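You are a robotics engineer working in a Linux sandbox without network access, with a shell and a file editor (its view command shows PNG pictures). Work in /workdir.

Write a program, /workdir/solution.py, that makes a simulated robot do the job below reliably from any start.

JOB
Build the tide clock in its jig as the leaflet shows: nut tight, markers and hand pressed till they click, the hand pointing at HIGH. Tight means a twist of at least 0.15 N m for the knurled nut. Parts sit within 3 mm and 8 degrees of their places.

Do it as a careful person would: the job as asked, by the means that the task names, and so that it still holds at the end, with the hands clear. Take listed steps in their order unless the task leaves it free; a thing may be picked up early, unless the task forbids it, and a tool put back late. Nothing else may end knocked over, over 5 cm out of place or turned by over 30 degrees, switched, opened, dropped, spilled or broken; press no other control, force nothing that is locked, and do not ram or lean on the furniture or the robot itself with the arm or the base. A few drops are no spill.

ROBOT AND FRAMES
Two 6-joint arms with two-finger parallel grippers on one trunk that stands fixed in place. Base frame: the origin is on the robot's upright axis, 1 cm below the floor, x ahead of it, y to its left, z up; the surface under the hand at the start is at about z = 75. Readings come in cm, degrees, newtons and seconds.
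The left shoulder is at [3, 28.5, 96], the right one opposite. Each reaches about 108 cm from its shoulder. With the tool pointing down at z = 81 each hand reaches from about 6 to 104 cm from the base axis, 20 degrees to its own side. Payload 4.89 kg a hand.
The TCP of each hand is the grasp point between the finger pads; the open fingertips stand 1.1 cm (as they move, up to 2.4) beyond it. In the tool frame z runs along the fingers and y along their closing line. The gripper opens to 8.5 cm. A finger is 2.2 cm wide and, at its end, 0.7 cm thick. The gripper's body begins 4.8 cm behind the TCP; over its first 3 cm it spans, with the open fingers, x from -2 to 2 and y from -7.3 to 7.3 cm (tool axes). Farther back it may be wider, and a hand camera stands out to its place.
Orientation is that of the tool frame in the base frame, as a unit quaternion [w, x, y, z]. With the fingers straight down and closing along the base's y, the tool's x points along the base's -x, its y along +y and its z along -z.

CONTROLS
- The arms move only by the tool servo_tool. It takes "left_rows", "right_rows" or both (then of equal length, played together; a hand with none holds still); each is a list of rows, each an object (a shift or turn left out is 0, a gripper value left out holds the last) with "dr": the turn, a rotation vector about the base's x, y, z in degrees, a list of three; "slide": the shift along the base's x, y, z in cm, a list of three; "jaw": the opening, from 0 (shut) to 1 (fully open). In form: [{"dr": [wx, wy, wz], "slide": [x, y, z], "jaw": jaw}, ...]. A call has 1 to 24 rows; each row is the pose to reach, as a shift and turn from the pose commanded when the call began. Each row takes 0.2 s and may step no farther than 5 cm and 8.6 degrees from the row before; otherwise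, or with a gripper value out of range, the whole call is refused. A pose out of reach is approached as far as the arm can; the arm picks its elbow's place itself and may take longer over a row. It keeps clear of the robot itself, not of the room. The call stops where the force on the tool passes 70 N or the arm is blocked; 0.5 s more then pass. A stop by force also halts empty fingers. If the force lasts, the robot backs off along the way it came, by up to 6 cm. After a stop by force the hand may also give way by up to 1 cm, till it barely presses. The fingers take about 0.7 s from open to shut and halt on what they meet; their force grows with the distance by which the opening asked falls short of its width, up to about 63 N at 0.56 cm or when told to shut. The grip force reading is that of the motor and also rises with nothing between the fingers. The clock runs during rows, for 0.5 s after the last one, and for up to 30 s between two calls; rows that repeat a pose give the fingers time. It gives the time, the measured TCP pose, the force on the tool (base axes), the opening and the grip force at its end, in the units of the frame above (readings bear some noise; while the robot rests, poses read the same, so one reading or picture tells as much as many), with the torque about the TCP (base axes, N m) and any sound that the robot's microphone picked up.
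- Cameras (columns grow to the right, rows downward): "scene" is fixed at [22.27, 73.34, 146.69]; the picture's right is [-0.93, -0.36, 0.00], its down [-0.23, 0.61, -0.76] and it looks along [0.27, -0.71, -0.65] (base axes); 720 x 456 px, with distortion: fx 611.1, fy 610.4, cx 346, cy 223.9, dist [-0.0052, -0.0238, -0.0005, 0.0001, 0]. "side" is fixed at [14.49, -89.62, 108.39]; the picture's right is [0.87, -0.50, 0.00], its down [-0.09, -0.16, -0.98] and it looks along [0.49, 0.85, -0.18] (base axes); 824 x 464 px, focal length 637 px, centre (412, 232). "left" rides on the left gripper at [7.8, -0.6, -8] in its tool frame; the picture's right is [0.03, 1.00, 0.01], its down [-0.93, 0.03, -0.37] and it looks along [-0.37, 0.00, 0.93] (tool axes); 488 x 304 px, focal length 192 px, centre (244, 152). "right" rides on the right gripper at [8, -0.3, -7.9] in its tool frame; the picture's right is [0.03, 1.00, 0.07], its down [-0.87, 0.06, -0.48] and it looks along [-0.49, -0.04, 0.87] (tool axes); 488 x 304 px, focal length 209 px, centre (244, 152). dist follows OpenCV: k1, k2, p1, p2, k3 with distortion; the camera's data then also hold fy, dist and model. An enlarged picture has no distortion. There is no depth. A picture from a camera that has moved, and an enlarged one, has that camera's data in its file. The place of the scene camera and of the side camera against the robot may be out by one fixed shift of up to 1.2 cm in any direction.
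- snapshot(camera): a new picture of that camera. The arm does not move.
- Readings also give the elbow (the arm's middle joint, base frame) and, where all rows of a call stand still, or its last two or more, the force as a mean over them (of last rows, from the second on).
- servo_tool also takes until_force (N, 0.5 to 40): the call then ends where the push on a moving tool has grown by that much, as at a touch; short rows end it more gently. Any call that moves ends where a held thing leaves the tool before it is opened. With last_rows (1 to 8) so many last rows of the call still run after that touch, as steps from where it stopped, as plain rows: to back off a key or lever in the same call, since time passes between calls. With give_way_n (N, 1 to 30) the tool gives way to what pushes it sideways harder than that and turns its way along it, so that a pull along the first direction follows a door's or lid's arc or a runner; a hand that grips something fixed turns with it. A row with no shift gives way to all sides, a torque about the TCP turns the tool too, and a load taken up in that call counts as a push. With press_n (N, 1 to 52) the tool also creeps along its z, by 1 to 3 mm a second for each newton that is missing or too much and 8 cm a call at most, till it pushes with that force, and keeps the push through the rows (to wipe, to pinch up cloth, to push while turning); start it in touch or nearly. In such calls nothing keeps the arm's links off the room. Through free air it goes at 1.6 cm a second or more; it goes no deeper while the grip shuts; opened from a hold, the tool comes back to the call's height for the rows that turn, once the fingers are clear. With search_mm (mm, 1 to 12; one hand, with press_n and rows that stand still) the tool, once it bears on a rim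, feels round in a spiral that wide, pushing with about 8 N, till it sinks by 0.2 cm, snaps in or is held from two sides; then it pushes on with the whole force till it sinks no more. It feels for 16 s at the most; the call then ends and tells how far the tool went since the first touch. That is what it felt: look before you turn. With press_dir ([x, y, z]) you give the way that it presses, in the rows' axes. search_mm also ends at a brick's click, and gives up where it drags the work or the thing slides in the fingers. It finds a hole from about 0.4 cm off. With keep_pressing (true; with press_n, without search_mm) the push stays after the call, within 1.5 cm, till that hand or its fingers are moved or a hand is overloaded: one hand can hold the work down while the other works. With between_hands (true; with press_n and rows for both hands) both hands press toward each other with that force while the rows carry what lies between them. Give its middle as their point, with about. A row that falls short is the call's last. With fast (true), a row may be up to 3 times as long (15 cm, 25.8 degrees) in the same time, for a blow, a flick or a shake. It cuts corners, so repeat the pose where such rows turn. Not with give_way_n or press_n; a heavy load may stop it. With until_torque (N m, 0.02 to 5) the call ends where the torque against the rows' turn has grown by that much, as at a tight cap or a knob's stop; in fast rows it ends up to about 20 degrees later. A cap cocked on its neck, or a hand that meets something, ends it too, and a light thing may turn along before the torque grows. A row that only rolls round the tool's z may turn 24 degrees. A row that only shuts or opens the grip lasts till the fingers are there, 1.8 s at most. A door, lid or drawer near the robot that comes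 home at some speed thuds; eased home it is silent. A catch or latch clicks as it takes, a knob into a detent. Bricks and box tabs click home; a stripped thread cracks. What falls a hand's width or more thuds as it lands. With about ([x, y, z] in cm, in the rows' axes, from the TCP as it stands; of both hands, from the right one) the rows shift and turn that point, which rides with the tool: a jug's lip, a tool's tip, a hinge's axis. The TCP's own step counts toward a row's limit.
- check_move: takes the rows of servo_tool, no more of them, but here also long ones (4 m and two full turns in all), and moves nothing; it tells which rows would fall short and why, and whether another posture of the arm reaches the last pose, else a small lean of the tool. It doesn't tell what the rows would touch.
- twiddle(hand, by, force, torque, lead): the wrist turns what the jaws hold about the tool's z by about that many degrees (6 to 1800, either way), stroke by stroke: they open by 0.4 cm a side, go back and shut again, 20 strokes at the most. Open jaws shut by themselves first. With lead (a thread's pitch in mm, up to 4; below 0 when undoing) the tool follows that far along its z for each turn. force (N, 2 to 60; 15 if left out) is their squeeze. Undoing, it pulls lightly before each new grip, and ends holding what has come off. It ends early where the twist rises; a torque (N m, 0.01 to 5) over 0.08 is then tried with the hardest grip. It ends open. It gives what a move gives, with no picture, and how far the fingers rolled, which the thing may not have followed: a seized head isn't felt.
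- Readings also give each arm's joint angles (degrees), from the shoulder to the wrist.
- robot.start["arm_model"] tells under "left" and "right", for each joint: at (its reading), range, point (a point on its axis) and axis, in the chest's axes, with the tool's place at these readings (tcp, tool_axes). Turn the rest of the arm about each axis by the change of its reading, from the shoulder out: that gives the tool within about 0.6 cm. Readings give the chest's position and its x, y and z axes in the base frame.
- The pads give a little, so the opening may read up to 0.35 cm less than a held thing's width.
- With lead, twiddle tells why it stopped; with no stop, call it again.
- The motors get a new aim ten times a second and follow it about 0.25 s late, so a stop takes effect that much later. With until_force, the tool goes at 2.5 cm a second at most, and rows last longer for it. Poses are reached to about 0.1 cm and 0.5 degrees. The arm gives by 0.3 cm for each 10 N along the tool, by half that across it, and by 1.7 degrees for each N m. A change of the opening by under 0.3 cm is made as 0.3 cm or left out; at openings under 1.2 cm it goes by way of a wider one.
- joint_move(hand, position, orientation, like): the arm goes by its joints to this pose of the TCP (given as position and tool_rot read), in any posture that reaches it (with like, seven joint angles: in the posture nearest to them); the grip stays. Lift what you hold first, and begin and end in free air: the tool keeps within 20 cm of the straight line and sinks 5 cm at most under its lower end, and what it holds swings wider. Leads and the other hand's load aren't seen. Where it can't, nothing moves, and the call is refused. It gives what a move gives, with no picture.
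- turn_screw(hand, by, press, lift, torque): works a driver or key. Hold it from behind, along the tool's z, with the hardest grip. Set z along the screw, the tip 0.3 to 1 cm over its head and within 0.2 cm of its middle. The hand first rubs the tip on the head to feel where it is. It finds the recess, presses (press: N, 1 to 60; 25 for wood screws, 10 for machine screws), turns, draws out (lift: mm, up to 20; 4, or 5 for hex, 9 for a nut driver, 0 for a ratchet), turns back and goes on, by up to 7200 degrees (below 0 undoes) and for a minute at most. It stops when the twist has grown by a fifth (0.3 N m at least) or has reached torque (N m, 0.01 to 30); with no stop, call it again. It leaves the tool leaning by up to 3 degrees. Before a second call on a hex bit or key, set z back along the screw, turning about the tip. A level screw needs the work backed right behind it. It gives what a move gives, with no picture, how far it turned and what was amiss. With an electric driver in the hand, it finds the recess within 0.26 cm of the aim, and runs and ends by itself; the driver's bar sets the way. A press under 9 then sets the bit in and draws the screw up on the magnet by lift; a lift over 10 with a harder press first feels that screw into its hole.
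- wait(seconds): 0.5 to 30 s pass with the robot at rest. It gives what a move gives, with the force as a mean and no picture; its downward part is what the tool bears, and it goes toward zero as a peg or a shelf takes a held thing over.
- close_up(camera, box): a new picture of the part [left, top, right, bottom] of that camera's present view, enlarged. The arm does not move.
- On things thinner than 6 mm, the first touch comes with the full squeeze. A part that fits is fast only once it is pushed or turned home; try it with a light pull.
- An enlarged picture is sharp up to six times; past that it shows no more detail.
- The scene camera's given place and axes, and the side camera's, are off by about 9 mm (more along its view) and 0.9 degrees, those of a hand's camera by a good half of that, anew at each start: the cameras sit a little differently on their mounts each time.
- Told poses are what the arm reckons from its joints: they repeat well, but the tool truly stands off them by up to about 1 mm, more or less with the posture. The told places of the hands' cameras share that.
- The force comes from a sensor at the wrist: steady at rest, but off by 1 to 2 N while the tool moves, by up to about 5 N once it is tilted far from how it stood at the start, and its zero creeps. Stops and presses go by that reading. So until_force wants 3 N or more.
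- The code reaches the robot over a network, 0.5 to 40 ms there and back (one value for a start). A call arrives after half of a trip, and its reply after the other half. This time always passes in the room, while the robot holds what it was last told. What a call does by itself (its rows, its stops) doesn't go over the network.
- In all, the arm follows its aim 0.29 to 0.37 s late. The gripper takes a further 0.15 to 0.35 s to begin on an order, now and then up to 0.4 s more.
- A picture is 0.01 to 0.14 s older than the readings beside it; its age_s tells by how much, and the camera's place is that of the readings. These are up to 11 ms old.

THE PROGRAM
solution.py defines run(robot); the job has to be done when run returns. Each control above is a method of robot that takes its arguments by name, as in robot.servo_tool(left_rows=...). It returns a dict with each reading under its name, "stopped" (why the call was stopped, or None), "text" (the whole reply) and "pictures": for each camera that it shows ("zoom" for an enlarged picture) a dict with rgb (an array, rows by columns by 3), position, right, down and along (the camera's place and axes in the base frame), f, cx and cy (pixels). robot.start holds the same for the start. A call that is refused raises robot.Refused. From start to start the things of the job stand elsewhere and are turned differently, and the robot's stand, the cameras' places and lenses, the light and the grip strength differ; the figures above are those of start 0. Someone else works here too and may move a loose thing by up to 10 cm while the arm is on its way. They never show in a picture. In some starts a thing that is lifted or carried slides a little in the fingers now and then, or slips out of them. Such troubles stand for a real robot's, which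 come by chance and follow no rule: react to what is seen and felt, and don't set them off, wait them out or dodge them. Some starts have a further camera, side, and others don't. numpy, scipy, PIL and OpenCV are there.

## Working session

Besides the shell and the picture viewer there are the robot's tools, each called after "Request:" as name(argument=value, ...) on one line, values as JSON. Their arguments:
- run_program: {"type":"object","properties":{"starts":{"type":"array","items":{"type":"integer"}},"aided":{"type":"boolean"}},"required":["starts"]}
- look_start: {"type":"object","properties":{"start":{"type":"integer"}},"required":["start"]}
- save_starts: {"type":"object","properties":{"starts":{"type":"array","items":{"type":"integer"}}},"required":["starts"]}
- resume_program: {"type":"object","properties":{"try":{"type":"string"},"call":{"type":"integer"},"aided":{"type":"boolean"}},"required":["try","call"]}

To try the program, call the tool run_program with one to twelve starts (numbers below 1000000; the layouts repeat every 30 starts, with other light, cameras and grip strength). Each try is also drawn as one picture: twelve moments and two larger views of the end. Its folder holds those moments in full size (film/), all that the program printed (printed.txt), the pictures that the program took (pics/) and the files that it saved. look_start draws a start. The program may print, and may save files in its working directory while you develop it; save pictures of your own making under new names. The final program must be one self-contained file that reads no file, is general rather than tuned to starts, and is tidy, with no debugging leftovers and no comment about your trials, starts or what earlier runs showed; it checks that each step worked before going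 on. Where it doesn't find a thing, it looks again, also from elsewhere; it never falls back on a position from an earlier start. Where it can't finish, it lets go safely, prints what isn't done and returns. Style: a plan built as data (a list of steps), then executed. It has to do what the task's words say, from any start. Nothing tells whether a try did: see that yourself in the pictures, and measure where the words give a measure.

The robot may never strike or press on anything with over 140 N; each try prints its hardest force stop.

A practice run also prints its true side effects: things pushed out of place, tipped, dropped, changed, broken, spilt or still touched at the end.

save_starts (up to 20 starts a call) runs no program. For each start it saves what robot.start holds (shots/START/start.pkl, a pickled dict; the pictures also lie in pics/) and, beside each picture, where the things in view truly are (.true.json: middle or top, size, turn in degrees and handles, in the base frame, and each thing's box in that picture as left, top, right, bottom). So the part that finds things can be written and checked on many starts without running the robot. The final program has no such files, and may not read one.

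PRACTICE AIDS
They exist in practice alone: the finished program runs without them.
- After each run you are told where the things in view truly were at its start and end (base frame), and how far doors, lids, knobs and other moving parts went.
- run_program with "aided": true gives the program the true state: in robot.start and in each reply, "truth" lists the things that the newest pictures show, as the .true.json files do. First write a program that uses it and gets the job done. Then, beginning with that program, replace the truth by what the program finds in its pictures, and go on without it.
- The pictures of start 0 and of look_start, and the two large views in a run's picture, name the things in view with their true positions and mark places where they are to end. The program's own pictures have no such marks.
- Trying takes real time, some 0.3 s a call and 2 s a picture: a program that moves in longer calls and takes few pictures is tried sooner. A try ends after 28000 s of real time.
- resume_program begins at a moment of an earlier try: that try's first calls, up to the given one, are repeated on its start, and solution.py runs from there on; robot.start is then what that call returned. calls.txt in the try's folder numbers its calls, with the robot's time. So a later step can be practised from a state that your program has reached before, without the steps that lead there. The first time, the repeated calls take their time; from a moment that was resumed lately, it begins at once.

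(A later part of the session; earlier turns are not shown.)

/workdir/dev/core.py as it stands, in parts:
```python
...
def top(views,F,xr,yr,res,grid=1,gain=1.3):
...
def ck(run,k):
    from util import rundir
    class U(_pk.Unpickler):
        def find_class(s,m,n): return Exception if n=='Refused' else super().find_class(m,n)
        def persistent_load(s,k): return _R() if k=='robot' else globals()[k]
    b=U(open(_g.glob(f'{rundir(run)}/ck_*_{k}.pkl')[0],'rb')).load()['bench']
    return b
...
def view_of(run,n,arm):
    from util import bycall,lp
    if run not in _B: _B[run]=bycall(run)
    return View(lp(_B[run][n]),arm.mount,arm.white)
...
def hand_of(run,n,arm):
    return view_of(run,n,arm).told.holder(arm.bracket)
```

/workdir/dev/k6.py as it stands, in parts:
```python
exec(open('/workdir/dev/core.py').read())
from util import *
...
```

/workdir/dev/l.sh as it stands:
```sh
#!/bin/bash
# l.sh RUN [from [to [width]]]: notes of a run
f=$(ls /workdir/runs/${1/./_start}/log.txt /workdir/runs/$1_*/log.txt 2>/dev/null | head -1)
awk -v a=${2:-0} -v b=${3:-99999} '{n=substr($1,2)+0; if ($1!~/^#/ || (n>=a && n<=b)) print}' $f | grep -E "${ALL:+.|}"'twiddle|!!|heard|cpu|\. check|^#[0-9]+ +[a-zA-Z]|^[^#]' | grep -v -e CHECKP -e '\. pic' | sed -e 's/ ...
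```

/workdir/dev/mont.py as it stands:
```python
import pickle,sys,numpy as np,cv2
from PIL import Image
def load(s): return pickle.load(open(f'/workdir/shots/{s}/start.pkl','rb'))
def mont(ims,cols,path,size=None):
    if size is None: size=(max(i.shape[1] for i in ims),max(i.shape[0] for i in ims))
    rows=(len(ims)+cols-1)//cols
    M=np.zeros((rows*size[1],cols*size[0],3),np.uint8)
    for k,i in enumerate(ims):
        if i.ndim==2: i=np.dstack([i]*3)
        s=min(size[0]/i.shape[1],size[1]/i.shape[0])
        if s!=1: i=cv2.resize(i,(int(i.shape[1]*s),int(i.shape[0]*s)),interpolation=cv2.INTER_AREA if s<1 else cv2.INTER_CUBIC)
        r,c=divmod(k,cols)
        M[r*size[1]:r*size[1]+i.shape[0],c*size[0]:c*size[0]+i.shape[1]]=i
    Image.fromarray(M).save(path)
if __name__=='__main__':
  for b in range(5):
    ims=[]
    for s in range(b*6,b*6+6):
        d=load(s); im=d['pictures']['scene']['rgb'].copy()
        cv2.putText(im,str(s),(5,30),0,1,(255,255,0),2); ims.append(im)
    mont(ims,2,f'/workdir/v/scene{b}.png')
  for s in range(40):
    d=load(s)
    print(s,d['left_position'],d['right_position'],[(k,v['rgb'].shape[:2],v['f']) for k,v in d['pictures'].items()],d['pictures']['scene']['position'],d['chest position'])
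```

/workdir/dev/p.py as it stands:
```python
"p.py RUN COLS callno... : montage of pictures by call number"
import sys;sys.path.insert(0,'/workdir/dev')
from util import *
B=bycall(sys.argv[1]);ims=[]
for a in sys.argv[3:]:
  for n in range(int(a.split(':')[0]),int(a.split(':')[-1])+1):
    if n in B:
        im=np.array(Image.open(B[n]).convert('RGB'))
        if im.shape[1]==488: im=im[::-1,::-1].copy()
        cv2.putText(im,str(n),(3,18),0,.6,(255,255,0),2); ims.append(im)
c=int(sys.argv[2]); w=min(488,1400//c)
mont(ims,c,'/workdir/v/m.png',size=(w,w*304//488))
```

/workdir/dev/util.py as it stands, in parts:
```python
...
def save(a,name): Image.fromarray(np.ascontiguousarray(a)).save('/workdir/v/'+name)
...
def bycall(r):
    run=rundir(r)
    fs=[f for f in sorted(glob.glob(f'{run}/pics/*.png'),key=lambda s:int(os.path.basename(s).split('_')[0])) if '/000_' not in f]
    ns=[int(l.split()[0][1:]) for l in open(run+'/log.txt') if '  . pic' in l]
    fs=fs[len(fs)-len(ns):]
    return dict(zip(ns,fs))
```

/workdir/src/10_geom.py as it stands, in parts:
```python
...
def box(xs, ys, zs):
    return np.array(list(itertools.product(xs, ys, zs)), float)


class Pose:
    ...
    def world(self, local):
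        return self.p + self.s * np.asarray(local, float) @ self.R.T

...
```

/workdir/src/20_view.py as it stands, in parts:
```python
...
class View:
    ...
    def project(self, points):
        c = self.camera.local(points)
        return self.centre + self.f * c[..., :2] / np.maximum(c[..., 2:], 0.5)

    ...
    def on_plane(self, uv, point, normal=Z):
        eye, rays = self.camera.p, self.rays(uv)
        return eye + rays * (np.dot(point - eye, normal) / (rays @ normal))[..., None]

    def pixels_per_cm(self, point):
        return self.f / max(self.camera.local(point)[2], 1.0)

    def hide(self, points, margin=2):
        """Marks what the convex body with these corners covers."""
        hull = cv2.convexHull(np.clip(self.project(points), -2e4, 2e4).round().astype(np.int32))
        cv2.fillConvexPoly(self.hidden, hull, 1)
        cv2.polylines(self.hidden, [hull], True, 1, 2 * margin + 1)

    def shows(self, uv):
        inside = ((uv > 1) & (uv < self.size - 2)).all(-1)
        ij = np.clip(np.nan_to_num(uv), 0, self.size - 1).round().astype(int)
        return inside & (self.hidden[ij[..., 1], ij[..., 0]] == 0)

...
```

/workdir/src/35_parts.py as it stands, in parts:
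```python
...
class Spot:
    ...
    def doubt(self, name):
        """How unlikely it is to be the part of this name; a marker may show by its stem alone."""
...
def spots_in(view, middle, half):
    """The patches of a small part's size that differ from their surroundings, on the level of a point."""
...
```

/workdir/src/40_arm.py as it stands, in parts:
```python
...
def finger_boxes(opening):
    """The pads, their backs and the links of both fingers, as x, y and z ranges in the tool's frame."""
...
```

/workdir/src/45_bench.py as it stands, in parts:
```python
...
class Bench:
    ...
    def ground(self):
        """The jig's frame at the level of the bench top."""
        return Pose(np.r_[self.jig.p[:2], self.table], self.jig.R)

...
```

```bash
cd /workdir; grep RESULT runs/032*/log.txt | cut -c1-250; python dev/p.py 032 4 $(grep RESULT runs/032*/log.txt | cut -d' ' -f1 | tr -d '#')
```

```text
#228 RESULT 0 0.500 2.080 [] z78.69 F-0.1 w2.07 g0.0 | z76.60 F0.4 w2.07 g0.2 | z76.59 F12.0 w2.11 g1.4 | z77.55 F-0.5 w2.07 g0.0 None
#243 RESULT 0 0.500 1.980 [] z78.69 F-0.2 w2.0 g0.1 | z76.67 F0.7 w2.0 g0.6 | z76.61 F12.7 w2.04 g1.3 | z77.57 F0.2 w2.04 g0.3 None
#258 RESULT 0 0.900 1.880 [] z78.60 F0.7 w1.92 g0.1 | z76.74 F0.8 w1.92 g0.1 | z76.61 F17.9 w1.96 g2.4 | z77.65 F-0.4 w1.92 g0.1 None
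#273 RESULT 0 1.200 1.780 [] z78.68 F-0.1 w1.81 g0.1 | z76.81 F0.3 w1.81 g0.1 | z76.75 F26.6 w1.85 g2.8 | z77.70 F0.1 w1.81 g0.0 None
#289 RESULT 0 0.300 2.430 [2.076] z78.65 F0.8 w2.41 g0.1 | z76.60 F1.0 w2.41 g0.1 | z76.59 F7.8 w2.41 g0.7 | z76.71 F9.5 w1.92 g0.3 | z77.47 F-0.1 w1.92 g0.0 None
#305 RESULT 0 0.300 2.330 [1.976] z78.54 F0.3 w2.29 g0.1 | z76.61 F1.4 w2.29 g0.0 | z76.61 F7.9 w2.29 g0.4 | z76.82 F7.3 w1.0 g0.2 | z77.82 F-0.8 w2.04 g0.0 None
#321 RESULT 0 1.700 2.330 [1.876] z78.63 F0.9 w2.33 g0.0 | z76.60 F1.0 w2.33 g0.1 | z76.59 F42.2 w2.26 g7.3 | z76.74 F45.5 w1.7 g6.7 | z77.13 F0.2 w2.0 g1.3 now the measured one
#337 RESULT 0 1.700 2.330 [1.676] z78.68 F0.8 w2.33 g0.1 | z76.58 F1.4 w2.33 g0.0 | z76.56 F42.0 w2.41 g5.6 | z76.74 F44.8 w1.63 g16.1 | z76.89 F0.1 w1.66 g0.1 now the measured one
#353 RESULT 45 0.300 2.330 [1.976] z78.59 F0.5 w2.33 g0.0 | z76.67 F0.4 w2.33 g0.1 | z76.66 F7.1 w2.33 g0.4 | z76.69 F8.1 w1.92 g7.1 | z77.17 F-0.4 w2.04 g0.4 now the measured one
#369 RESULT 45 1.200 2.330 [1.826] z78.65 F0.6 w2.29 g0.2 | z76.69 F1.8 w2.33 g0.0 | z76.66 F31.3 w2.37 g3.2 | z76.64 F31.1 w1.85 g20.8 | z76.89 F-0.5 w1.85 g0.0 now the measured one
#385 RESULT 8 0.500 2.330 [1.926] z78.77 F0.5 w2.37 g0.0 | z76.73 F1.5 w2.37 g0.0 | z76.73 F13.2 w2.37 g1.5 | z76.75 F13.2 w2.0 g15.6 | z77.63 F0.2 w2.0 g0.0 None
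```

View /workdir/v/m.png

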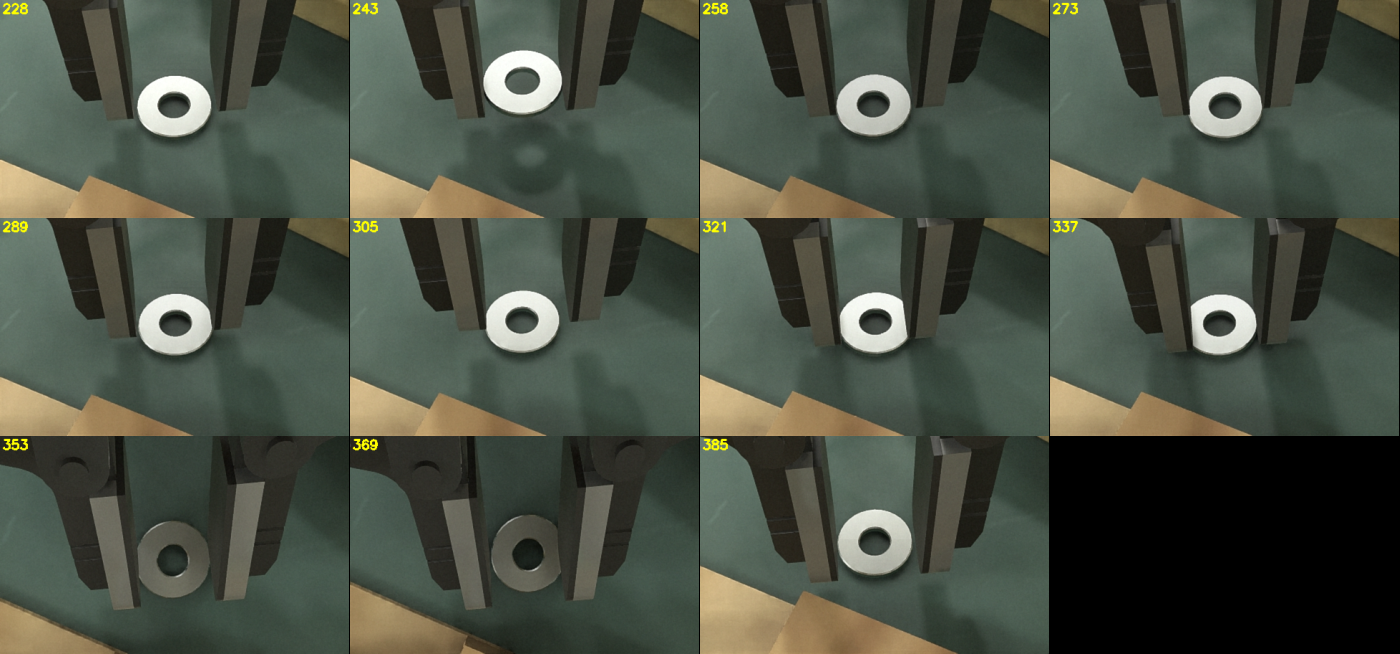

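```bash
cd /workdir/dev && ALL=1 ./l.sh 030.69 205 229 | grep -v "\. t" | cut -c1-140; cat > k7.py <<'E'
exec(open('/workdir/dev/core.py').read())
from util import *
def note(*a): pass
run='030.69'
b=ck(run,3);arm=b.right;b.dial=arm.dial;W=np.array([53.6,-.7,77.3])
B=bycall(run);ims=[]
for n in [n for n in B if 212<n<470]:
    v=view_of(run,n,arm);hand=hand_of(run,n,arm)
    for part in finger_boxes(8.5): v.hide(hand.world(box(*part)),int(0.03*v.f/12)+1)
    uv=v.project(W)
    if not v.shows(uv): continue
    mid=v.on_plane(v.size/2,b.ground.world([0,0,1.]) if v.pixels_per_cm(W)<20 else W)
    near=[s for s in spots_in(v,mid,30) if norm(v.on_plane(v.project(s.p),W)-W)<.7]
    print(n,round(v.pixels_per_cm(W)),[(round(float(s.strength),2),round(float(s.doubt('washer')),2)) for s in near])
    h=int(3*v.pixels_per_cm(W));im=cv2.resize(cv2.getRectSubPix(v.rgb.astype(np.uint8),(2*h,2*h),tuple(map(float,uv))),(200,200));cv2.putText(im,str(n),(3,18),0,.6,(255,0,0),2);ims.append(im)
mont(ims[:14],7,'/workdir/v/m1.png',size=(200,200))
ims=[]
for run in('030.69','029.62','029.64','029.87'):
    b=ck(run,0);B=bycall(run);vs=[view_of(run,n,b.left) for n in B if 3<n<52]
    vs=[v for v in vs if v.pixels_per_cm(v.on_plane(v.size/2,b.ground.p))<10.5]
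    if run=='030.69':
        b3=ck(run,3);vs+=[v for v in (view_of(run,n,b3.right) for n in B if 212<n<300) if v.pixels_per_cm(v.on_plane(v.size/2,b.ground.p))<10.5]
    ims.append(top(vs,b.ground,(-35,40),(-5,60),0.19,10))
save(np.vstack([np.hstack(ims)[:,:1372],np.array(Image.open('/workdir/v/m1.png').convert('RGB'))[:,:1372]]),'m.png')
E
python k7.py
```

```text
#205 made out nut <[53.65 -0.8 76.72] yaw0.1 tilt0.0> 0.753 [0. 0.05]
#211 made out marker <[ 61.57 -34.75 73.95] axis-79 tilt90.0> 0.753 [0. 0.02]
#214 stands marker [-0.05 -0.1 0. ] 1.000
#214 stands marker [-0.04 -0.08 0. ] 0.773
#214 stands marker [-0.06 -0.12 0. ] 1.000
#214 stands marker [-0.1 -0.11 0. ] 1.000
#217 stands marker [ 0.04 -0.03 0. ] 1.000
#217 stands marker [ 0.05 -0.04 0. ] 1.000
#217 stands marker [ 0.02 -0.03 0. ] 1.000
#217 stands marker [ 0.05 -0.04 0. ] 1.000
#217 stands marker [ 0.04 -0.03 0. ] 1.000
#217 stands marker [ 0.02 -0.05 0. ] 1.000
#228 made out nut <[70.56 39.96 74.07] axis83 tilt90.0> 0.379 [0.03 0.04]
 File "solution.py", line 2364, in run
 persist(b,step)
 ~~~~~~~^^^^^^^^
 File "solution.py", line 2276, in persist
 raise Setback("could not " + step.title)
<run_path>.Setback: could not put the washer on
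214 10 []
217 9 []
220 12 []
231 10 []
252 10 []
255 9 []
258 12 []
261 9 []
281 40 []
284 39 []
287 44 []
305 38 []
320 10 []
352 9 []
355 40 []
358 40 []
373 11 []
428 38 []
467 9 []
```

View /workdir/v/m.png

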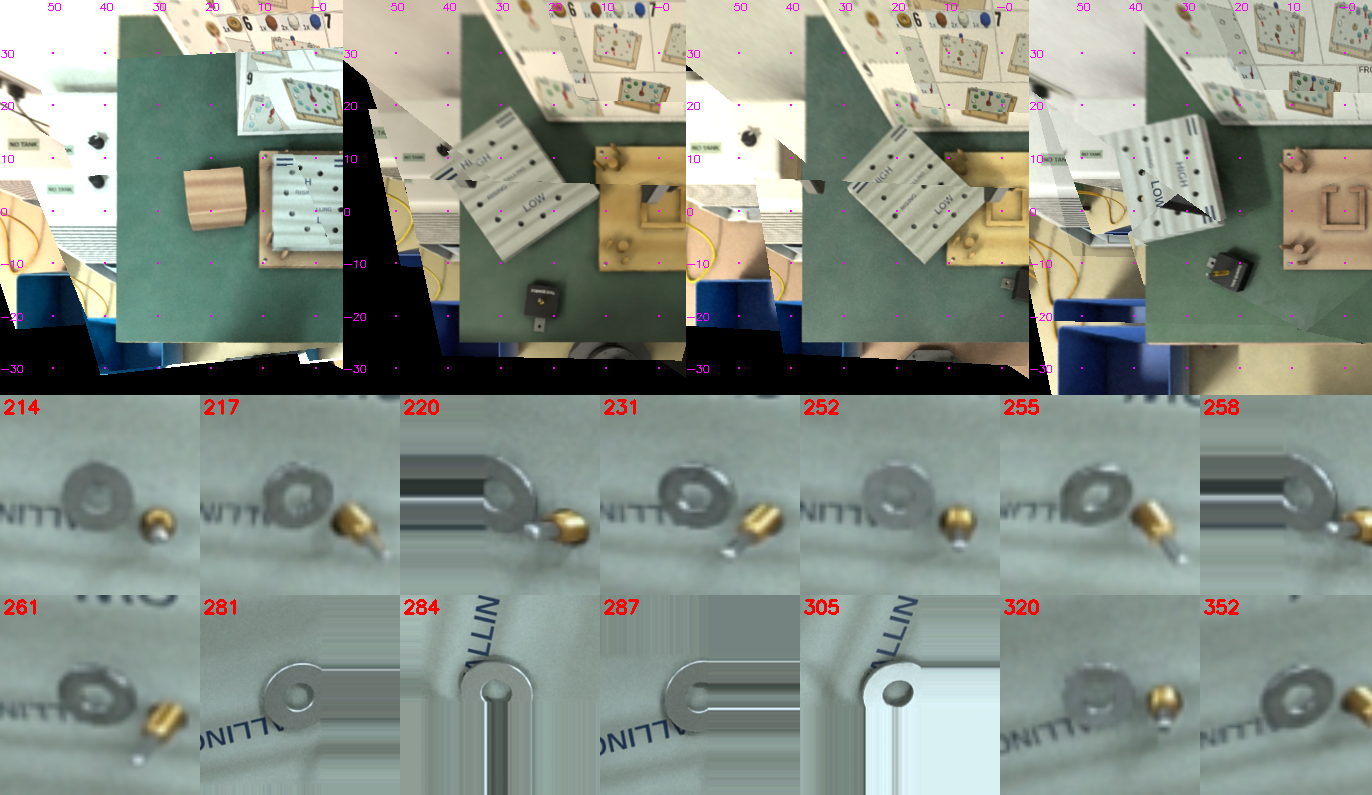

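```bash
cd /workdir && wc -l src/* && cat src/50_survey*
```

```text
    22 src/00_head.py
   116 src/10_geom.py
    71 src/15_shapes.py
   261 src/20_view.py
   213 src/30_find.py
   188 src/35_parts.py
   211 src/40_arm.py
   178 src/45_bench.py
   296 src/50_survey.py
   316 src/60_handle.py
   168 src/65_dial.py
   238 src/70_job.py
    22 src/80_run.py
  2300 total
# ---------------------------------------------------------------- taking stock

OUTLOOKS = ((56, 27), (78, 30), (40, 30), (58, -5), (58, 50), (58, -35))
CALIBRATION = ((32, 0, 0), (22, 70, 30), (22, -70, 30), (15, 0, 12))  # distance, hand's yaw, slant of the view
PATCHES = ((-12, -20), (10, -24), (0, -42), (-14, 18), (8, 18), (0, 0))  # of the bench, from the jig


def find_dial(bench, arm):
    """Looks over the bench for the dial; returns the first sighting of its holes."""
    for x, y in OUTLOOKS:
        view = bench.look(arm, np.array([x, y, bench.table + 4.0]), 54, 44, Z - 0.2 * X, 0.0)
        for height in (4.7, 1.2):
            dial = spot_dial([view], bench.table + height)
            if dial:
                near = arm.picture(dial.p, 28)
                dial, sureness = orient_dial([near], spot_dial([near], dial.p[2]) or dial)
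                sightings = sight_dial(near, dial)
                note("dial", dial, sureness, len(sightings))
                if sureness > 0.25 and sightings:
                    nearer = bench.scale / dial.s if arm.calibrated else 1.0
                    bench.dial = Pose(near.camera.p + nearer * (dial.p - near.camera.p), dial.R, nearer * dial.s)
                    return sightings
    raise Setback("the dial was not found")


def sight_dial(view, dial):
    """The holes that a picture shows, with their pixels."""
    rough, _ = snap(view, dial, dial_outline, 1.6, "darkness")
    pose, share = fit([view], rough, dial_outline, (1, 1, 3, 2, 2, 3, 0), (5, 3, 2, 2), "darkness")
    uv = view.project(pose.world(DIAL_HOLES))
    shown = view.shows(uv)
    return [(view, DIAL_HOLES[shown], uv[shown])] if share > 0.5 and shown.sum() > 6 else []


def calibrate(bench, arm, sightings):
    """Finds how the camera sits on the hand, and the dial's pose and size, from views far and near."""
    for distance, yaw, slant in CALIBRATION:
        yaw += heading(bench.dial.p - arm.shoulder) / 2
        view = bench.look(arm, bench.dial.p, distance, 20, turn(Z * yaw) @ turn(-slant * Y) @ Z, yaw)
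        sightings = sightings + sight_dial(view, bench.dial)
        if sightings:
            bench.dial, _ = solve_mount(sightings, bench.dial)
    if len(sightings) < 4:
        raise Setback("the %s camera lost sight of the dial" % arm.side)
    bench.dial, unrest = solve_mount(sightings, bench.dial, feel_dial(bench, arm))
    views = [sighting[0] for sighting in sightings]
    bench.dial, _ = orient_dial(views, bench.dial)
    arm.white += np.median([tint_at(view, bench.dial.world(ring(5.8))) for view in views], 0)
    note("calibrated", arm.side, len(sightings), arm.mount, bench.dial, unrest, _, arm.white)
    if unrest > 0.2:
        raise Setback("the %s camera's views of the dial do not agree" % arm.side)
    bench.dial = arm.dial = Pose(bench.dial.p, turn(Z * bench.dial.yaw), bench.dial.s)
    bench.scale, arm.calibrated = bench.dial.s, True


def feel_dial(bench, arm):
    point = bench.dial.p + 3.4 * unit((arm.shoulder - bench.dial.p) * [1, 1, 0])
    point[2] = bench.touch(arm, point)
    arm.shift(4 * Z)
    return point


def spot_jig(bench, arm):
    """The rough pose of the jig, which is told from other boards by its pocket and screws."""
    top, scale = bench.table + JIG_THICK, bench.dial.s
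    for step in ((0, -22), (0, 22), (-20, -10), (20, -10)):
        view = bench.look(arm, np.r_[bench.dial.p[:2] + step, top], 54, 44, Z - 0.2 * X, 0.0)
        for board in spot_slabs(view, top, [JIG_HALF * scale] * 2, True):
            jig, share = locate([view], quarter_turns(Pose(board.p, board.R, scale)), jig_outline, 2.5)
            note("jig?", jig, share)
            if share > 0.65:
                return min(quarter_turns(jig), key=lambda pose: abs(pose.yaw))
    raise Setback("the jig was not found")


def from_two_sides(bench, arm, point, distance, size, spread=0.4):
    """Two views of a point, from either side of the arm's way to it."""
    ahead = unit((point - arm.shoulder) * [1, 1, 0])
    above, aside = Z - 0.2 * ahead, spread * np.cross(Z, ahead)
    first = bench.look(arm, point, distance, size, above + aside)
    return [first, bench.look(arm, point, distance, size, above - aside, shun=first.camera.p - point)]


def find_jig(bench, arm):
    views = from_two_sides(bench, arm, bench.jig.p, 30, 30)
    jig, share = locate(views, quarter_turns(bench.jig), jig_outline, 3.0)
    note("jig", jig, share)
    if share < 0.7:
        raise Setback("the jig could not be measured")
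    bench.jig, bench.table = jig, jig.p[2] - JIG_THICK * jig.s


def behind_jig(bench):
    """Where an easel would stand if it were set close behind the jig."""
    foot = bench.jig.world([JIG_HALF + 1.5, 0, -JIG_THICK])
    return Pose(foot, bench.jig.R @ turn(-LEAFLET_LEAN * Y))


def find_leaflet(bench, arm):
    guess = behind_jig(bench).shifted(bench.jig.R @ (2.5 * X))
    views = [bench.look(arm, guess.world([13, 0, 0]), 45, 44, bench.jig.R @ [-0.8, side, 0.8]) for side in (0.3, -0.3)]
    pose, share = fit_leaflet(views, guess)
    note("leaflet", bench.jig.holding(pose), share)
    if share < 0.6:
        raise Setback("the leaflet was not found")
    bench.leaflet = pose


def read_leaflet(bench, arm):
    """The marker steps in their order, each a list of (hour, colour)."""
    view = bench.look(arm, bench.leaflet.world(PLAN_MIDDLE), 36, 10, bench.jig.R @ [-0.8, 0.1, 0.9])
    sheet, _ = snap(view, bench.leaflet, plan_outline, 1.2, "darkness")
    sheet, share = fit([view], sheet, plan_outline, (0.5, 0.5, 0.5, 1, 1, 1, 0), (4, 2), "darkness")
    paper = tint_at(view, sheet.world(PLAN_MIDDLE + box((-2, 0, 2), (-4.4, 4.4), (0,))))
    shades = [tint_at(view, sheet.world(PLAN_MIDDLE + dot + ring(0.08, 0, 8))) - paper
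              for dot in HOURS * PLAN_RING / DIAL_RING]
    colours = [marker_colour(shade) for shade in shades]
    view = bench.look(arm, bench.leaflet.world(np.mean(ICONS, (0, 1))), 38, 24, bench.jig.R @ [-0.8, 0.0, 0.8])
    if not view.shows(view.project(bench.leaflet.world(np.vstack(ICONS)))).all():
        raise Setback("the leaflet is partly hidden")
    icons = [{marker_colour(tint_at(view, bench.leaflet.world(icon + ring(0.2, 0, 8))) - paper) for icon in panel}
             for panel in ICONS]
    note("leaflet reads", share, colours, icons, np.array(shades).ravel())
    step_of = {colour: next((k for k, panel in enumerate(icons) if colour in panel), None) for colour in colours}
    if share < 0.6 or None in step_of.values() or sorted(map(colours.count, step_of)) != [1, 1, 2, 4, 4]:
        raise Setback("the leaflet could not be read")
    return [[(hour, colour) for hour, colour in enumerate(colours) if step_of[colour] == k] for k in range(len(icons))]


def take_stock(bench):
    """Finds the dial, the jig and the leaflet, and returns the leaflet's marker steps."""
    arm = bench.left
    for each in bench.rig.arms:
        each.shift(Z * max(0.0, 112.0 - each.pose.p[2]))
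    bench.park(bench.right)
    sightings = find_dial(bench, arm)
    bench.pedestal = bench.dial
    bench.jig = spot_jig(bench, arm)
    bench.leaflet = behind_jig(bench)
    calibrate(bench, arm, sightings)
    bench.pedestal = bench.dial
    find_jig(bench, arm)
    find_leaflet(bench, arm)
    return read_leaflet(bench, arm)


def use(bench, arm):
    """Lets one arm work alone, by its own measure of the dial."""
    bench.park(bench.left if arm is bench.right else bench.right)
    bench.arm = arm
    if not arm.calibrated:
        calibrate(bench, arm, sight_dial(bench.look(arm, bench.dial.p, 48, 24, Z - 0.2 * X), bench.dial))
    elif not arm.dial:
        measure_dial(bench, arm)
    bench.dial = arm.dial


def measure_dial(bench, arm):
    pose, share = fit_dial_face(from_two_sides(bench, arm, bench.dial.p, 22, 21), bench.dial)
    note("dial measured", arm.side, pose, share)
    if share < 0.5:
        raise Setback("the dial is not where it was")
    bench.dial = arm.dial = pose if pose.tilt > 0.7 else Pose(pose.p, turn(Z * pose.yaw), pose.s)


def patches(bench, arm, near):
    """Views of the bench with their middles, patch by patch outward from a point, from above and then aslant."""
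    points = sorted((bench.ground.world([x, y, 1.0]) for x, y in PATCHES), key=lambda point: norm(point - near))
    for slant in ([-0.1, 0, 1], [-0.4, -0.45, 1], [-0.3, 0.45, 1]):
        for point in points:
            try:
                yield bench.look(arm, point, 36, 32, bench.jig.R @ slant, bench.jig.yaw), point
            except NoWay:
                continue


def find_movement(bench, arm):
    bench.parts = [part for part in bench.parts if part.kind != "movement"]
    for view, _ in patches(bench, arm, bench.jig.world([-15, 15, 0])):
        for slab in spot_slabs(view, bench.table + 1.2, [CASE_HALF * bench.scale + 0.1] * 2, False):
            foot = slab.p + Z * (JIG_THICK * bench.scale * (np.abs(bench.jig.local(slab.p)).max() < JIG_HALF) - 1.2)
            views = from_two_sides(bench, arm, foot + 1.5 * Z, 22, 13)
            pose, share = locate(views, quarter_turns(Pose(foot, slab.R, bench.scale)), movement_outline, 1.2, "hues")
            note("movement", pose, share)
            if share > 0.6:
                bench.parts.append(Part("movement", pose))
                return bench.parts[-1]
    raise Setback("the movement was not found")


def find_rack(bench, arm):
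    scale, top = bench.scale, bench.table + RACK_THICK * bench.scale
    middle = (RACK_DEEP + TRAY_END) / 2
    for x, y in ((-2, -24), (-12, -24), (-12, 0)):
        view = bench.look(arm, bench.jig.world([x, y, 0]), 38, 36, Z - 0.1 * X, bench.jig.yaw)
        view.hide(bench.jig.world(np.vstack([JIG_BOARD, *JIG_FITTINGS])))
        for board in spot_slabs(view, top - 0.4, scale * np.array([RACK_DEEP - middle, RACK_WIDE]), True):
            guesses = [Pose(pose.world([-middle, 0, 0.4]), pose.R, scale) for pose in quarter_turns(board)]
            rack, share = locate(from_two_sides(bench, arm, board.p, 28, 28), guesses, rack_outline, 2.5)
            note("rack", rack, share, rack.p[2] - top)
            if share > 0.75:
                bench.rack = rack
                return
    raise Setback("the rack was not found")


def note_spots(bench, view, middle):
    """Brings the list of small things up to date for all that a view shows."""
    known = [(bench.leaflet, SHEET)] + [bench.scrap_tray] * bool(bench.scrap_tray)
    known += [(part.pose, body) for part in bench.parts for body in BODIES[part.kind]
              if body is not CASE and body is not HANGER]
    seats = [Part("marker", Pose(bench.rack.world(hole), None, bench.scale)) for hole in RACK_HOLES]
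    seats.append(Part("washer", Pose(bench.rack.world(WASHER_POST), None, bench.scale)))
    ground, fresh = Obstacles(bench.floors()), []
    for spot in spots_in(view, middle, 30):
        uv = view.project(spot.p)
        x, y, _ = bench.jig.holding(Pose(spot.p)).p
        if any(depth_in(view, *thing, uv) > 0 for thing in known) or not (-32 < x < 34 and -56 < y < 42):
            continue
        seat = min(seats, key=lambda seat: norm(view.on_plane(uv, seat.middle) - seat.middle))
        if norm(view.on_plane(uv, seat.middle) - seat.middle) < 0.7:
            if not any(other.seat is seat for other in fresh) and stands_there(view, seat):
                seat.colour = head_colour(view, seat.pose) if seat.kind == "marker" else None
                spot.p, spot.seat, spot.name = seat.middle, seat, seat.name
            else:
                spot.vain_looks = 1
        if not spot.seat:
            spot.p = view.on_plane(uv, Z * (ground.top(spot.p + 8 * Z) + 0.8))
            spot.vain_looks = max(old.vain_looks for old in bench.spots + [spot] if same_spot(spot, old, 0.7))
        fresh.append(spot)
    bench.spots = fresh + [old for old in bench.spots if not view.shows(view.project(old.p + ring(2.0, 0, 8))).all()
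                           and all(norm((old.p - new.p)[:2]) > 1.3 for new in fresh)]


def stands_there(view, part, least=0.6):
    """Whether a picture shows at least this share of the part's outline at its pose."""
    outline = head_outline if part.kind == "marker" else None
    reach = max(3, round(0.2 * view.pixels_per_cm(part.pose.p)))
    pose, share = fit_part([view], part.kind, part.pose, (0.1, 0.1, 0, 0, 0, 0, 0), (reach, 3, 2), outline)
    note("stands", part.name, pose.p - part.pose.p, share)
    return share > least and norm(pose.p - part.pose.p) < 0.35


def seek(bench, arm, name):
    """Finds a loose part by name, looking over more and more of the bench and at ever less likely spots.

    One that lies on the dial comes first, for it is in the way.
    """
    near, bench.last_seen = bench.rack.p if bench.last_seen is None else bench.last_seen, None
    for count, patch in enumerate(itertools.chain([None], patches(bench, arm, near))):
        if patch:
            note_spots(bench, *patch)
        for _ in range(3):
            likely = [spot for spot in bench.spots if spot.doubt(name) < 1.1 + 0.08 * count]
            if not likely:
                break
            spot = min(likely, key=lambda spot: (spot.p[2] < bench.dial.p[2], spot.doubt(name)))
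            part = spot.seat or examine(bench, arm, spot)
            if not part:
                gone, spot.name, spot.vain_looks = spot.name, None, spot.vain_looks + 1
                if gone:
                    break
                continue
            body = Obstacles([(part.pose, body) for body in BODIES[part.kind]])
            bench.spots = [other for other in bench.spots if body.distance(other.p[None])[0] > 0.7]
            if part.name == name:
                bench.parts.append(part)
                return part
            bench.spots.append(Spot(part.middle, np.array(TINTS[part.name]), 1.0, part.name))
    bench.spots = []
    raise Setback("no %s was found" % name)


def examine(bench, arm, spot):
    """The loose part that a spot turns out to be, or None."""
    size = 12 if unlikeness(spot.tint, "hand") < 1.1 else 7
    try:
        views = from_two_sides(bench, arm, spot.p, 19, size, (0.35, -0.55, 0.25)[spot.vain_looks % 3])
    except NoWay:
        return None
    part = make_out(views, spot, bench.scale)
    return part if part and all(norm(part.middle - other.middle) > 0.6 for other in bench.parts) else None


def look_over_parts(bench):
    use(bench, bench.right)
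    find_rack(bench, bench.right)
    views = list(itertools.islice(patches(bench, bench.right, bench.ground.world(-50 * Y)), 3))
    outermost = views[0][0].reduced(2)
    outermost.hide(bench.rack.world(np.vstack([RACK_BLOCK + Z, TRAY])))
    bench.scrap_tray = spot_scrap_tray(outermost, bench.ground)
    note("scrap", bench.scrap_tray and (bench.jig.holding(bench.scrap_tray[0]), np.ptp(bench.scrap_tray[1], axis=0)))
    for view, point in views:
        note_spots(bench, view, point)
```

```bash
cd /workdir && cat src/35_parts* && cat dev/stress.py && cat dev/build.sh
```

```text
# ---------------------------------------------------------------- finding the small parts


class Spot:
    """Something small on the bench; it has a name once it has been made out."""

    def __init__(self, p, shade, strength, name=None):
        self.p, self.tint, self.strength = p, shade, strength
        self.name, self.seat, self.vain_looks = name, None, 0

    def doubt(self, name):
        """How unlikely it is to be the part of this name; a marker may show by its stem alone."""
        if self.name:
            return -1.0 if self.name == name else np.inf
        off = unlikeness(self.tint, name)
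        if "marker" in name:
            off = min(off, 0.9 + unlikeness(self.tint, "stem"))
        return off + 8 * max(0.0, 0.36 - self.strength) + 0.7 * self.vain_looks


class Part:
    """A part of the kit; while it is held, `grip` is its pose in the tool's frame.

    `down` is the way it was lifted from, in the same frame. Once it has been brought over its `seat`,
    `clicks` is the count of those heard until then.
    """

    def __init__(self, kind, pose, colour=None):
        self.kind, self.pose, self.colour = kind, pose, colour
        self.grip = self.down = self.seat = self.clicks = None
        self.fitted = False

    @property
    def name(self):
        return " ".join(filter(None, (self.colour, self.kind)))

    @property
    def middle(self):
        return self.pose.world(MIDDLES[self.kind])


def marker_outline(view, pose):
    head, stem = silhouette(view, pose, [HEAD, STEM], 3.0)
    if pose.local(view.camera.p)[2] < 0:
        stem = path_edge(view, pose, hull_of(view, pose, STEM), 3.0)
    return [head, stem]


def head_outline(view, pose):
    return silhouette(view, pose, [HEAD], 3.0)


def nut_outline(view, pose):
    top = NUT_THICK - 0.03 if pose.local(view.camera.p)[2] > 0 else 0.03
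    return silhouette(view, pose, [NUT], 9.0) + [path_edge(view, pose, ring(radius, top), 3.0)
                                                 for radius in (HOLE - 0.02, NUT_RADIUS - 0.02)]


def washer_outline(view, pose):
    return [path_edge(view, pose, ring(radius, WASHER_THICK - 0.03), 3.0) for radius in (HOLE, WASHER_RADIUS)]


def hand_outline(view, pose):
    return silhouette(view, pose, BODIES["hand"], 3.0)


def movement_outline(view, pose):
    return silhouette(view, pose, [CASE, HANGER, THREAD])[:2] + silhouette(view, pose, [THREAD, SPINDLE])


OUTLINES = {"marker": marker_outline, "nut": nut_outline, "washer": washer_outline, "hand": hand_outline,
            "movement": movement_outline}


def fit_part(views, kind, pose, spread, reaches, outline=None):
    """Flat parts show best as they are; those with deep shadows show best by their hue."""
    layer = "hues" if kind in ("marker", "movement") else "smooth"
    return fit(views, pose, outline or OUTLINES[kind], spread, reaches, layer, kind in ("marker", "nut", "washer"))


def disc_mean(image, radius):
    disc = cv2.getStructuringElement(cv2.MORPH_ELLIPSE, (2 * radius + 1, 2 * radius + 1))
    return cv2.filter2D(image, -1, disc / disc.sum())


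def spots_in(view, middle, half):
    """The patches of a small part's size that differ from their surroundings, on the level of a point."""
    cell = 0.1
    steps = np.arange(-half - 2.0, half + 2.0, cell)
    image, valid = view.flat(Pose(middle), steps, steps)
    core, fine = (np.dstack([tint(mean) - view.white, 0.3 * np.log(mean.mean(-1) + 4)]).astype(np.float32)
                  for mean in (disc_mean(image, 7), disc_mean(image, 2)))
    around = ring(15, 0, 12)[:, :2].round().astype(int)
    gaps = [norm(core - np.roll(fine, shift, (0, 1)), axis=-1) for shift in around]
    rough = cv2.GaussianBlur(np.sort(gaps, 0)[1:5].mean(0), (0, 0), 2.5)
    inner = ndimage.minimum_filter(valid, 21) & (np.abs(steps) < half) & (np.abs(steps) < half)[:, None]
    nearby = np.argwhere(np.ones((13, 13))) - 6
    spots = []
    peaks = (rough == ndimage.maximum_filter(rough, 15)) & (rough > 0.1)
    peaks[len(steps) // 2, len(steps) // 2] = True
    for peak in np.argwhere(peaks & inner):
        centres = (peak + nearby)[:, None, ::-1]
        outside = view.sample(centres + around, fine)
        inside = np.array([view.sample(centres + ring(radius, 0, 8)[:, :2], fine) for radius in (4.2, 7.2)])
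        gaps = np.sort(norm(inside[:, :, :, None] - outside[:, None], axis=-1), -1)[..., 1:5].mean(-1)
        strength = np.sort(gaps, -1)[..., :3].mean(-1)
        which, best = np.unravel_index(strength.argmax(), strength.shape)
        if strength.max() > 0.14:
            weights = np.maximum(strength[which] - 0.85 * strength.max(), 0)
            place = steps[0] + cell * (peak + np.average(nearby, 0, weights))
            spots.append(Spot(middle + [*place, 0], np.median(inside[which, best, :, :2], 0), strength.max()))
    return [spot for spot in spots
            if not any(same_spot(spot, other) and other.strength > spot.strength for other in spots)]


def same_spot(one, other, within=1.3):
    return norm((one.p - other.p)[:2]) < within and norm(one.tint - other.tint) < 0.25 + 0.45 * norm(one.tint)


def unlikeness(shade, name):
    """How far a tint is from that of a part; strong colours vary more, and mostly in depth."""
    usual = chroma(TINTS[name])
    off = (chroma(shade) - usual) * np.exp(-1j * np.angle(usual))
    leeway = np.where(off.real > 0, 0.4, 0.8) if abs(usual) > 0.2 else 1.0
    return np.hypot(leeway * off.real, off.imag) / (0.15 + 0.2 * abs(usual))


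def marker_colour(shade):
    return min((name for name in TINTS if "marker" in name), key=lambda name: unlikeness(shade, name)).split()[0]


def tint_at(view, points):
    return tint(view.sample(view.project(points)).mean(0)) - view.white


def pointer_heading(view, foot):
    """The direction in which it is reddest around the foot of the hand's hub."""
    ways = ring(1.0, 0.0, 180)
    shades = [tint_at(view, foot + 0.2 * Z + np.linspace(2.2, 4.6, 12)[:, None] * way) for way in ways]
    return heading(ways[np.argmax(np.array(shades) @ [1.0, 0.2])])


def postures(kind, view, middle):
    """The ways in which a part may be lying."""
    if kind == "hand":
        yaw = pointer_heading(view, middle - MIDDLES[kind])
        return [turn(Z * yaw) @ turn(X * roll) for roll in range(0, 360, 45)]
    tilts = {"marker": (0, 65, 90, 120, 180), "nut": (0, 90), "washer": (0,)}[kind]
    return [turn(Z * yaw) @ turn(Y * tilt) for tilt in tilts for yaw in range(0, 360, 30 if tilt % 180 else 360)]


def head_colour(view, pose):
    uv = view.project(pose.world(ring(0.6, 0.6, 16)))
    if pose.local(view.camera.p)[2] < 0:
        uv = uv[np.argsort(depth_in(view, pose, STEM, uv))[:8]]
    return marker_colour(tint(view.sample(uv).mean(0)) - view.white)


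def make_out(views, spot, scale):
    """The small part that a spot turns out to be in close views, or None."""
    sightings = [min((seen for seen in spots_in(view, spot.p, 1.8) if same_spot(spot, seen, 2.5)), default=spot,
                     key=lambda seen: norm(seen.p - spot.p) - 3 * seen.strength) for view in views]
    if all(seen is spot for seen in sightings):
        spot.strength = min(spot.strength, 0.2)
    middle = meeting_point(views, [seen.p for seen in sightings])
    shade = np.mean([seen.tint for seen in sightings], 0)
    coarse = [view.reduced(max(1, round(view.pixels_per_cm(middle) / 20))) for view in views]
    spread, fits = (0.3, 0.3, 0.3, 15, 15, 15, 0), []
    for piece in {name.split()[-1] for name in TINTS if unlikeness(shade, name) < 2.0}:
        kind, anchor = ("marker", -Z * STEM_LENGTH / 2) if piece == "stem" else (piece, MIDDLES[piece])
        for R in postures(kind, views[0], middle):
            pose, share = fit_part(coarse, kind, Pose(middle - scale * R @ anchor, R, scale), spread, (5, 3, 2))
            fits.append((evidence(coarse, pose, OUTLINES[kind], "hues") * share ** 0.5, kind, pose))
    if not fits:
        return None
    _, kind, pose = max(fits, key=lambda found: found[0])
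    pose, share = fit_part(views, kind, pose, spread, (5, 3, 2))
    lean = pose.tilt - 90 * round(pose.tilt / 90)
    level = pose.turned_about(MIDDLES[kind], turn(unit(np.cross(pose.axis, Z)) * lean) @ pose.R)
    level, level_share = fit_part(views, kind, level, (0.2, 0.2, 0.2, 0, 0, 5, 0), (6, 4, 3, 2))
    if abs(lean) < 20 and level_share > share - (0.15 if abs(lean) < 9 else 0.06):
        pose, share = level, level_share
    note("made out", kind, pose, share, shade)
    if share < 0.64 - 0.07 * spot.vain_looks:
        return None
    return Part(kind, pose, head_colour(views[0], pose) if kind == "marker" else None)



# ---- dev stress: emulate drops and slides
import sys as _sys
_RNG=[None]; _DONE=set()
def _rng(bench):
    if _RNG[0] is None: _RNG[0]=np.random.default_rng(int(abs(bench.jig.p[0])*1000))
    return _RNG[0]
_DROPS={'washer':(0.1,1.0),'nut':(0.3,1.0),'white marker':(0.85,1.0),'hand':(0.1,1.0),'movement':(0.1,0.9),'brown marker':(0.1,0.9)}
_SLID={'blue marker','aqua marker','green marker','hand','nut','movement'}
_hover=Bench.hover
def _hover2(self,arm,poses,height,opening=None):
    p=arm.held
    if p and p.name in _DROPS and p.name not in _DONE and _sys._getframe(1).f_code.co_name=='bring':
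        _DONE.add(p.name)
        goal=poses[0].shifted(height*Z)
        corners=next(self.route(arm,goal,arm.opening))
        way=arm.through(corners,2.0)
        f=_rng(self).uniform(*_DROPS[p.name])
        way=way[:max(1,int(f*len(way)))]
        self.rig.play({arm:way+way[-1:]})
        w=arm.opening
        arm.set_jaws(w+0.7);arm.set_jaws(w-0.5)
        note('DROPPED',p.name,f,arm.pose)
        raise Setback('dropped')
    return _hover(self,arm,poses,height,opening)
Bench.hover=_hover2
_take=take;_stands=stands_there
def take(bench,part,grasp):
    global stands_there
    if part.name in _SLID and grasp.onward and _rng(bench).random()<0.6:
        s=_rng(bench).uniform(0.3,0.52)
        note('SLIDE',part.name,s)
        part.pose=part.pose.shifted(s*Z);grasp=grasp._replace(pose=grasp.pose.shifted(s*Z))
        stands_there=lambda *a:True
    try: return _take(bench,part,grasp)
    finally: stands_there=_stands
#!/bin/bash
# build.sh [dev files...]: all of src, then the dev files
cd /workdir; cat src/*.py > solution.py
for f in "$@"; do cat dev/$f.py >> solution.py; done
python -m py_compile solution.py && wc -l solution.py
```

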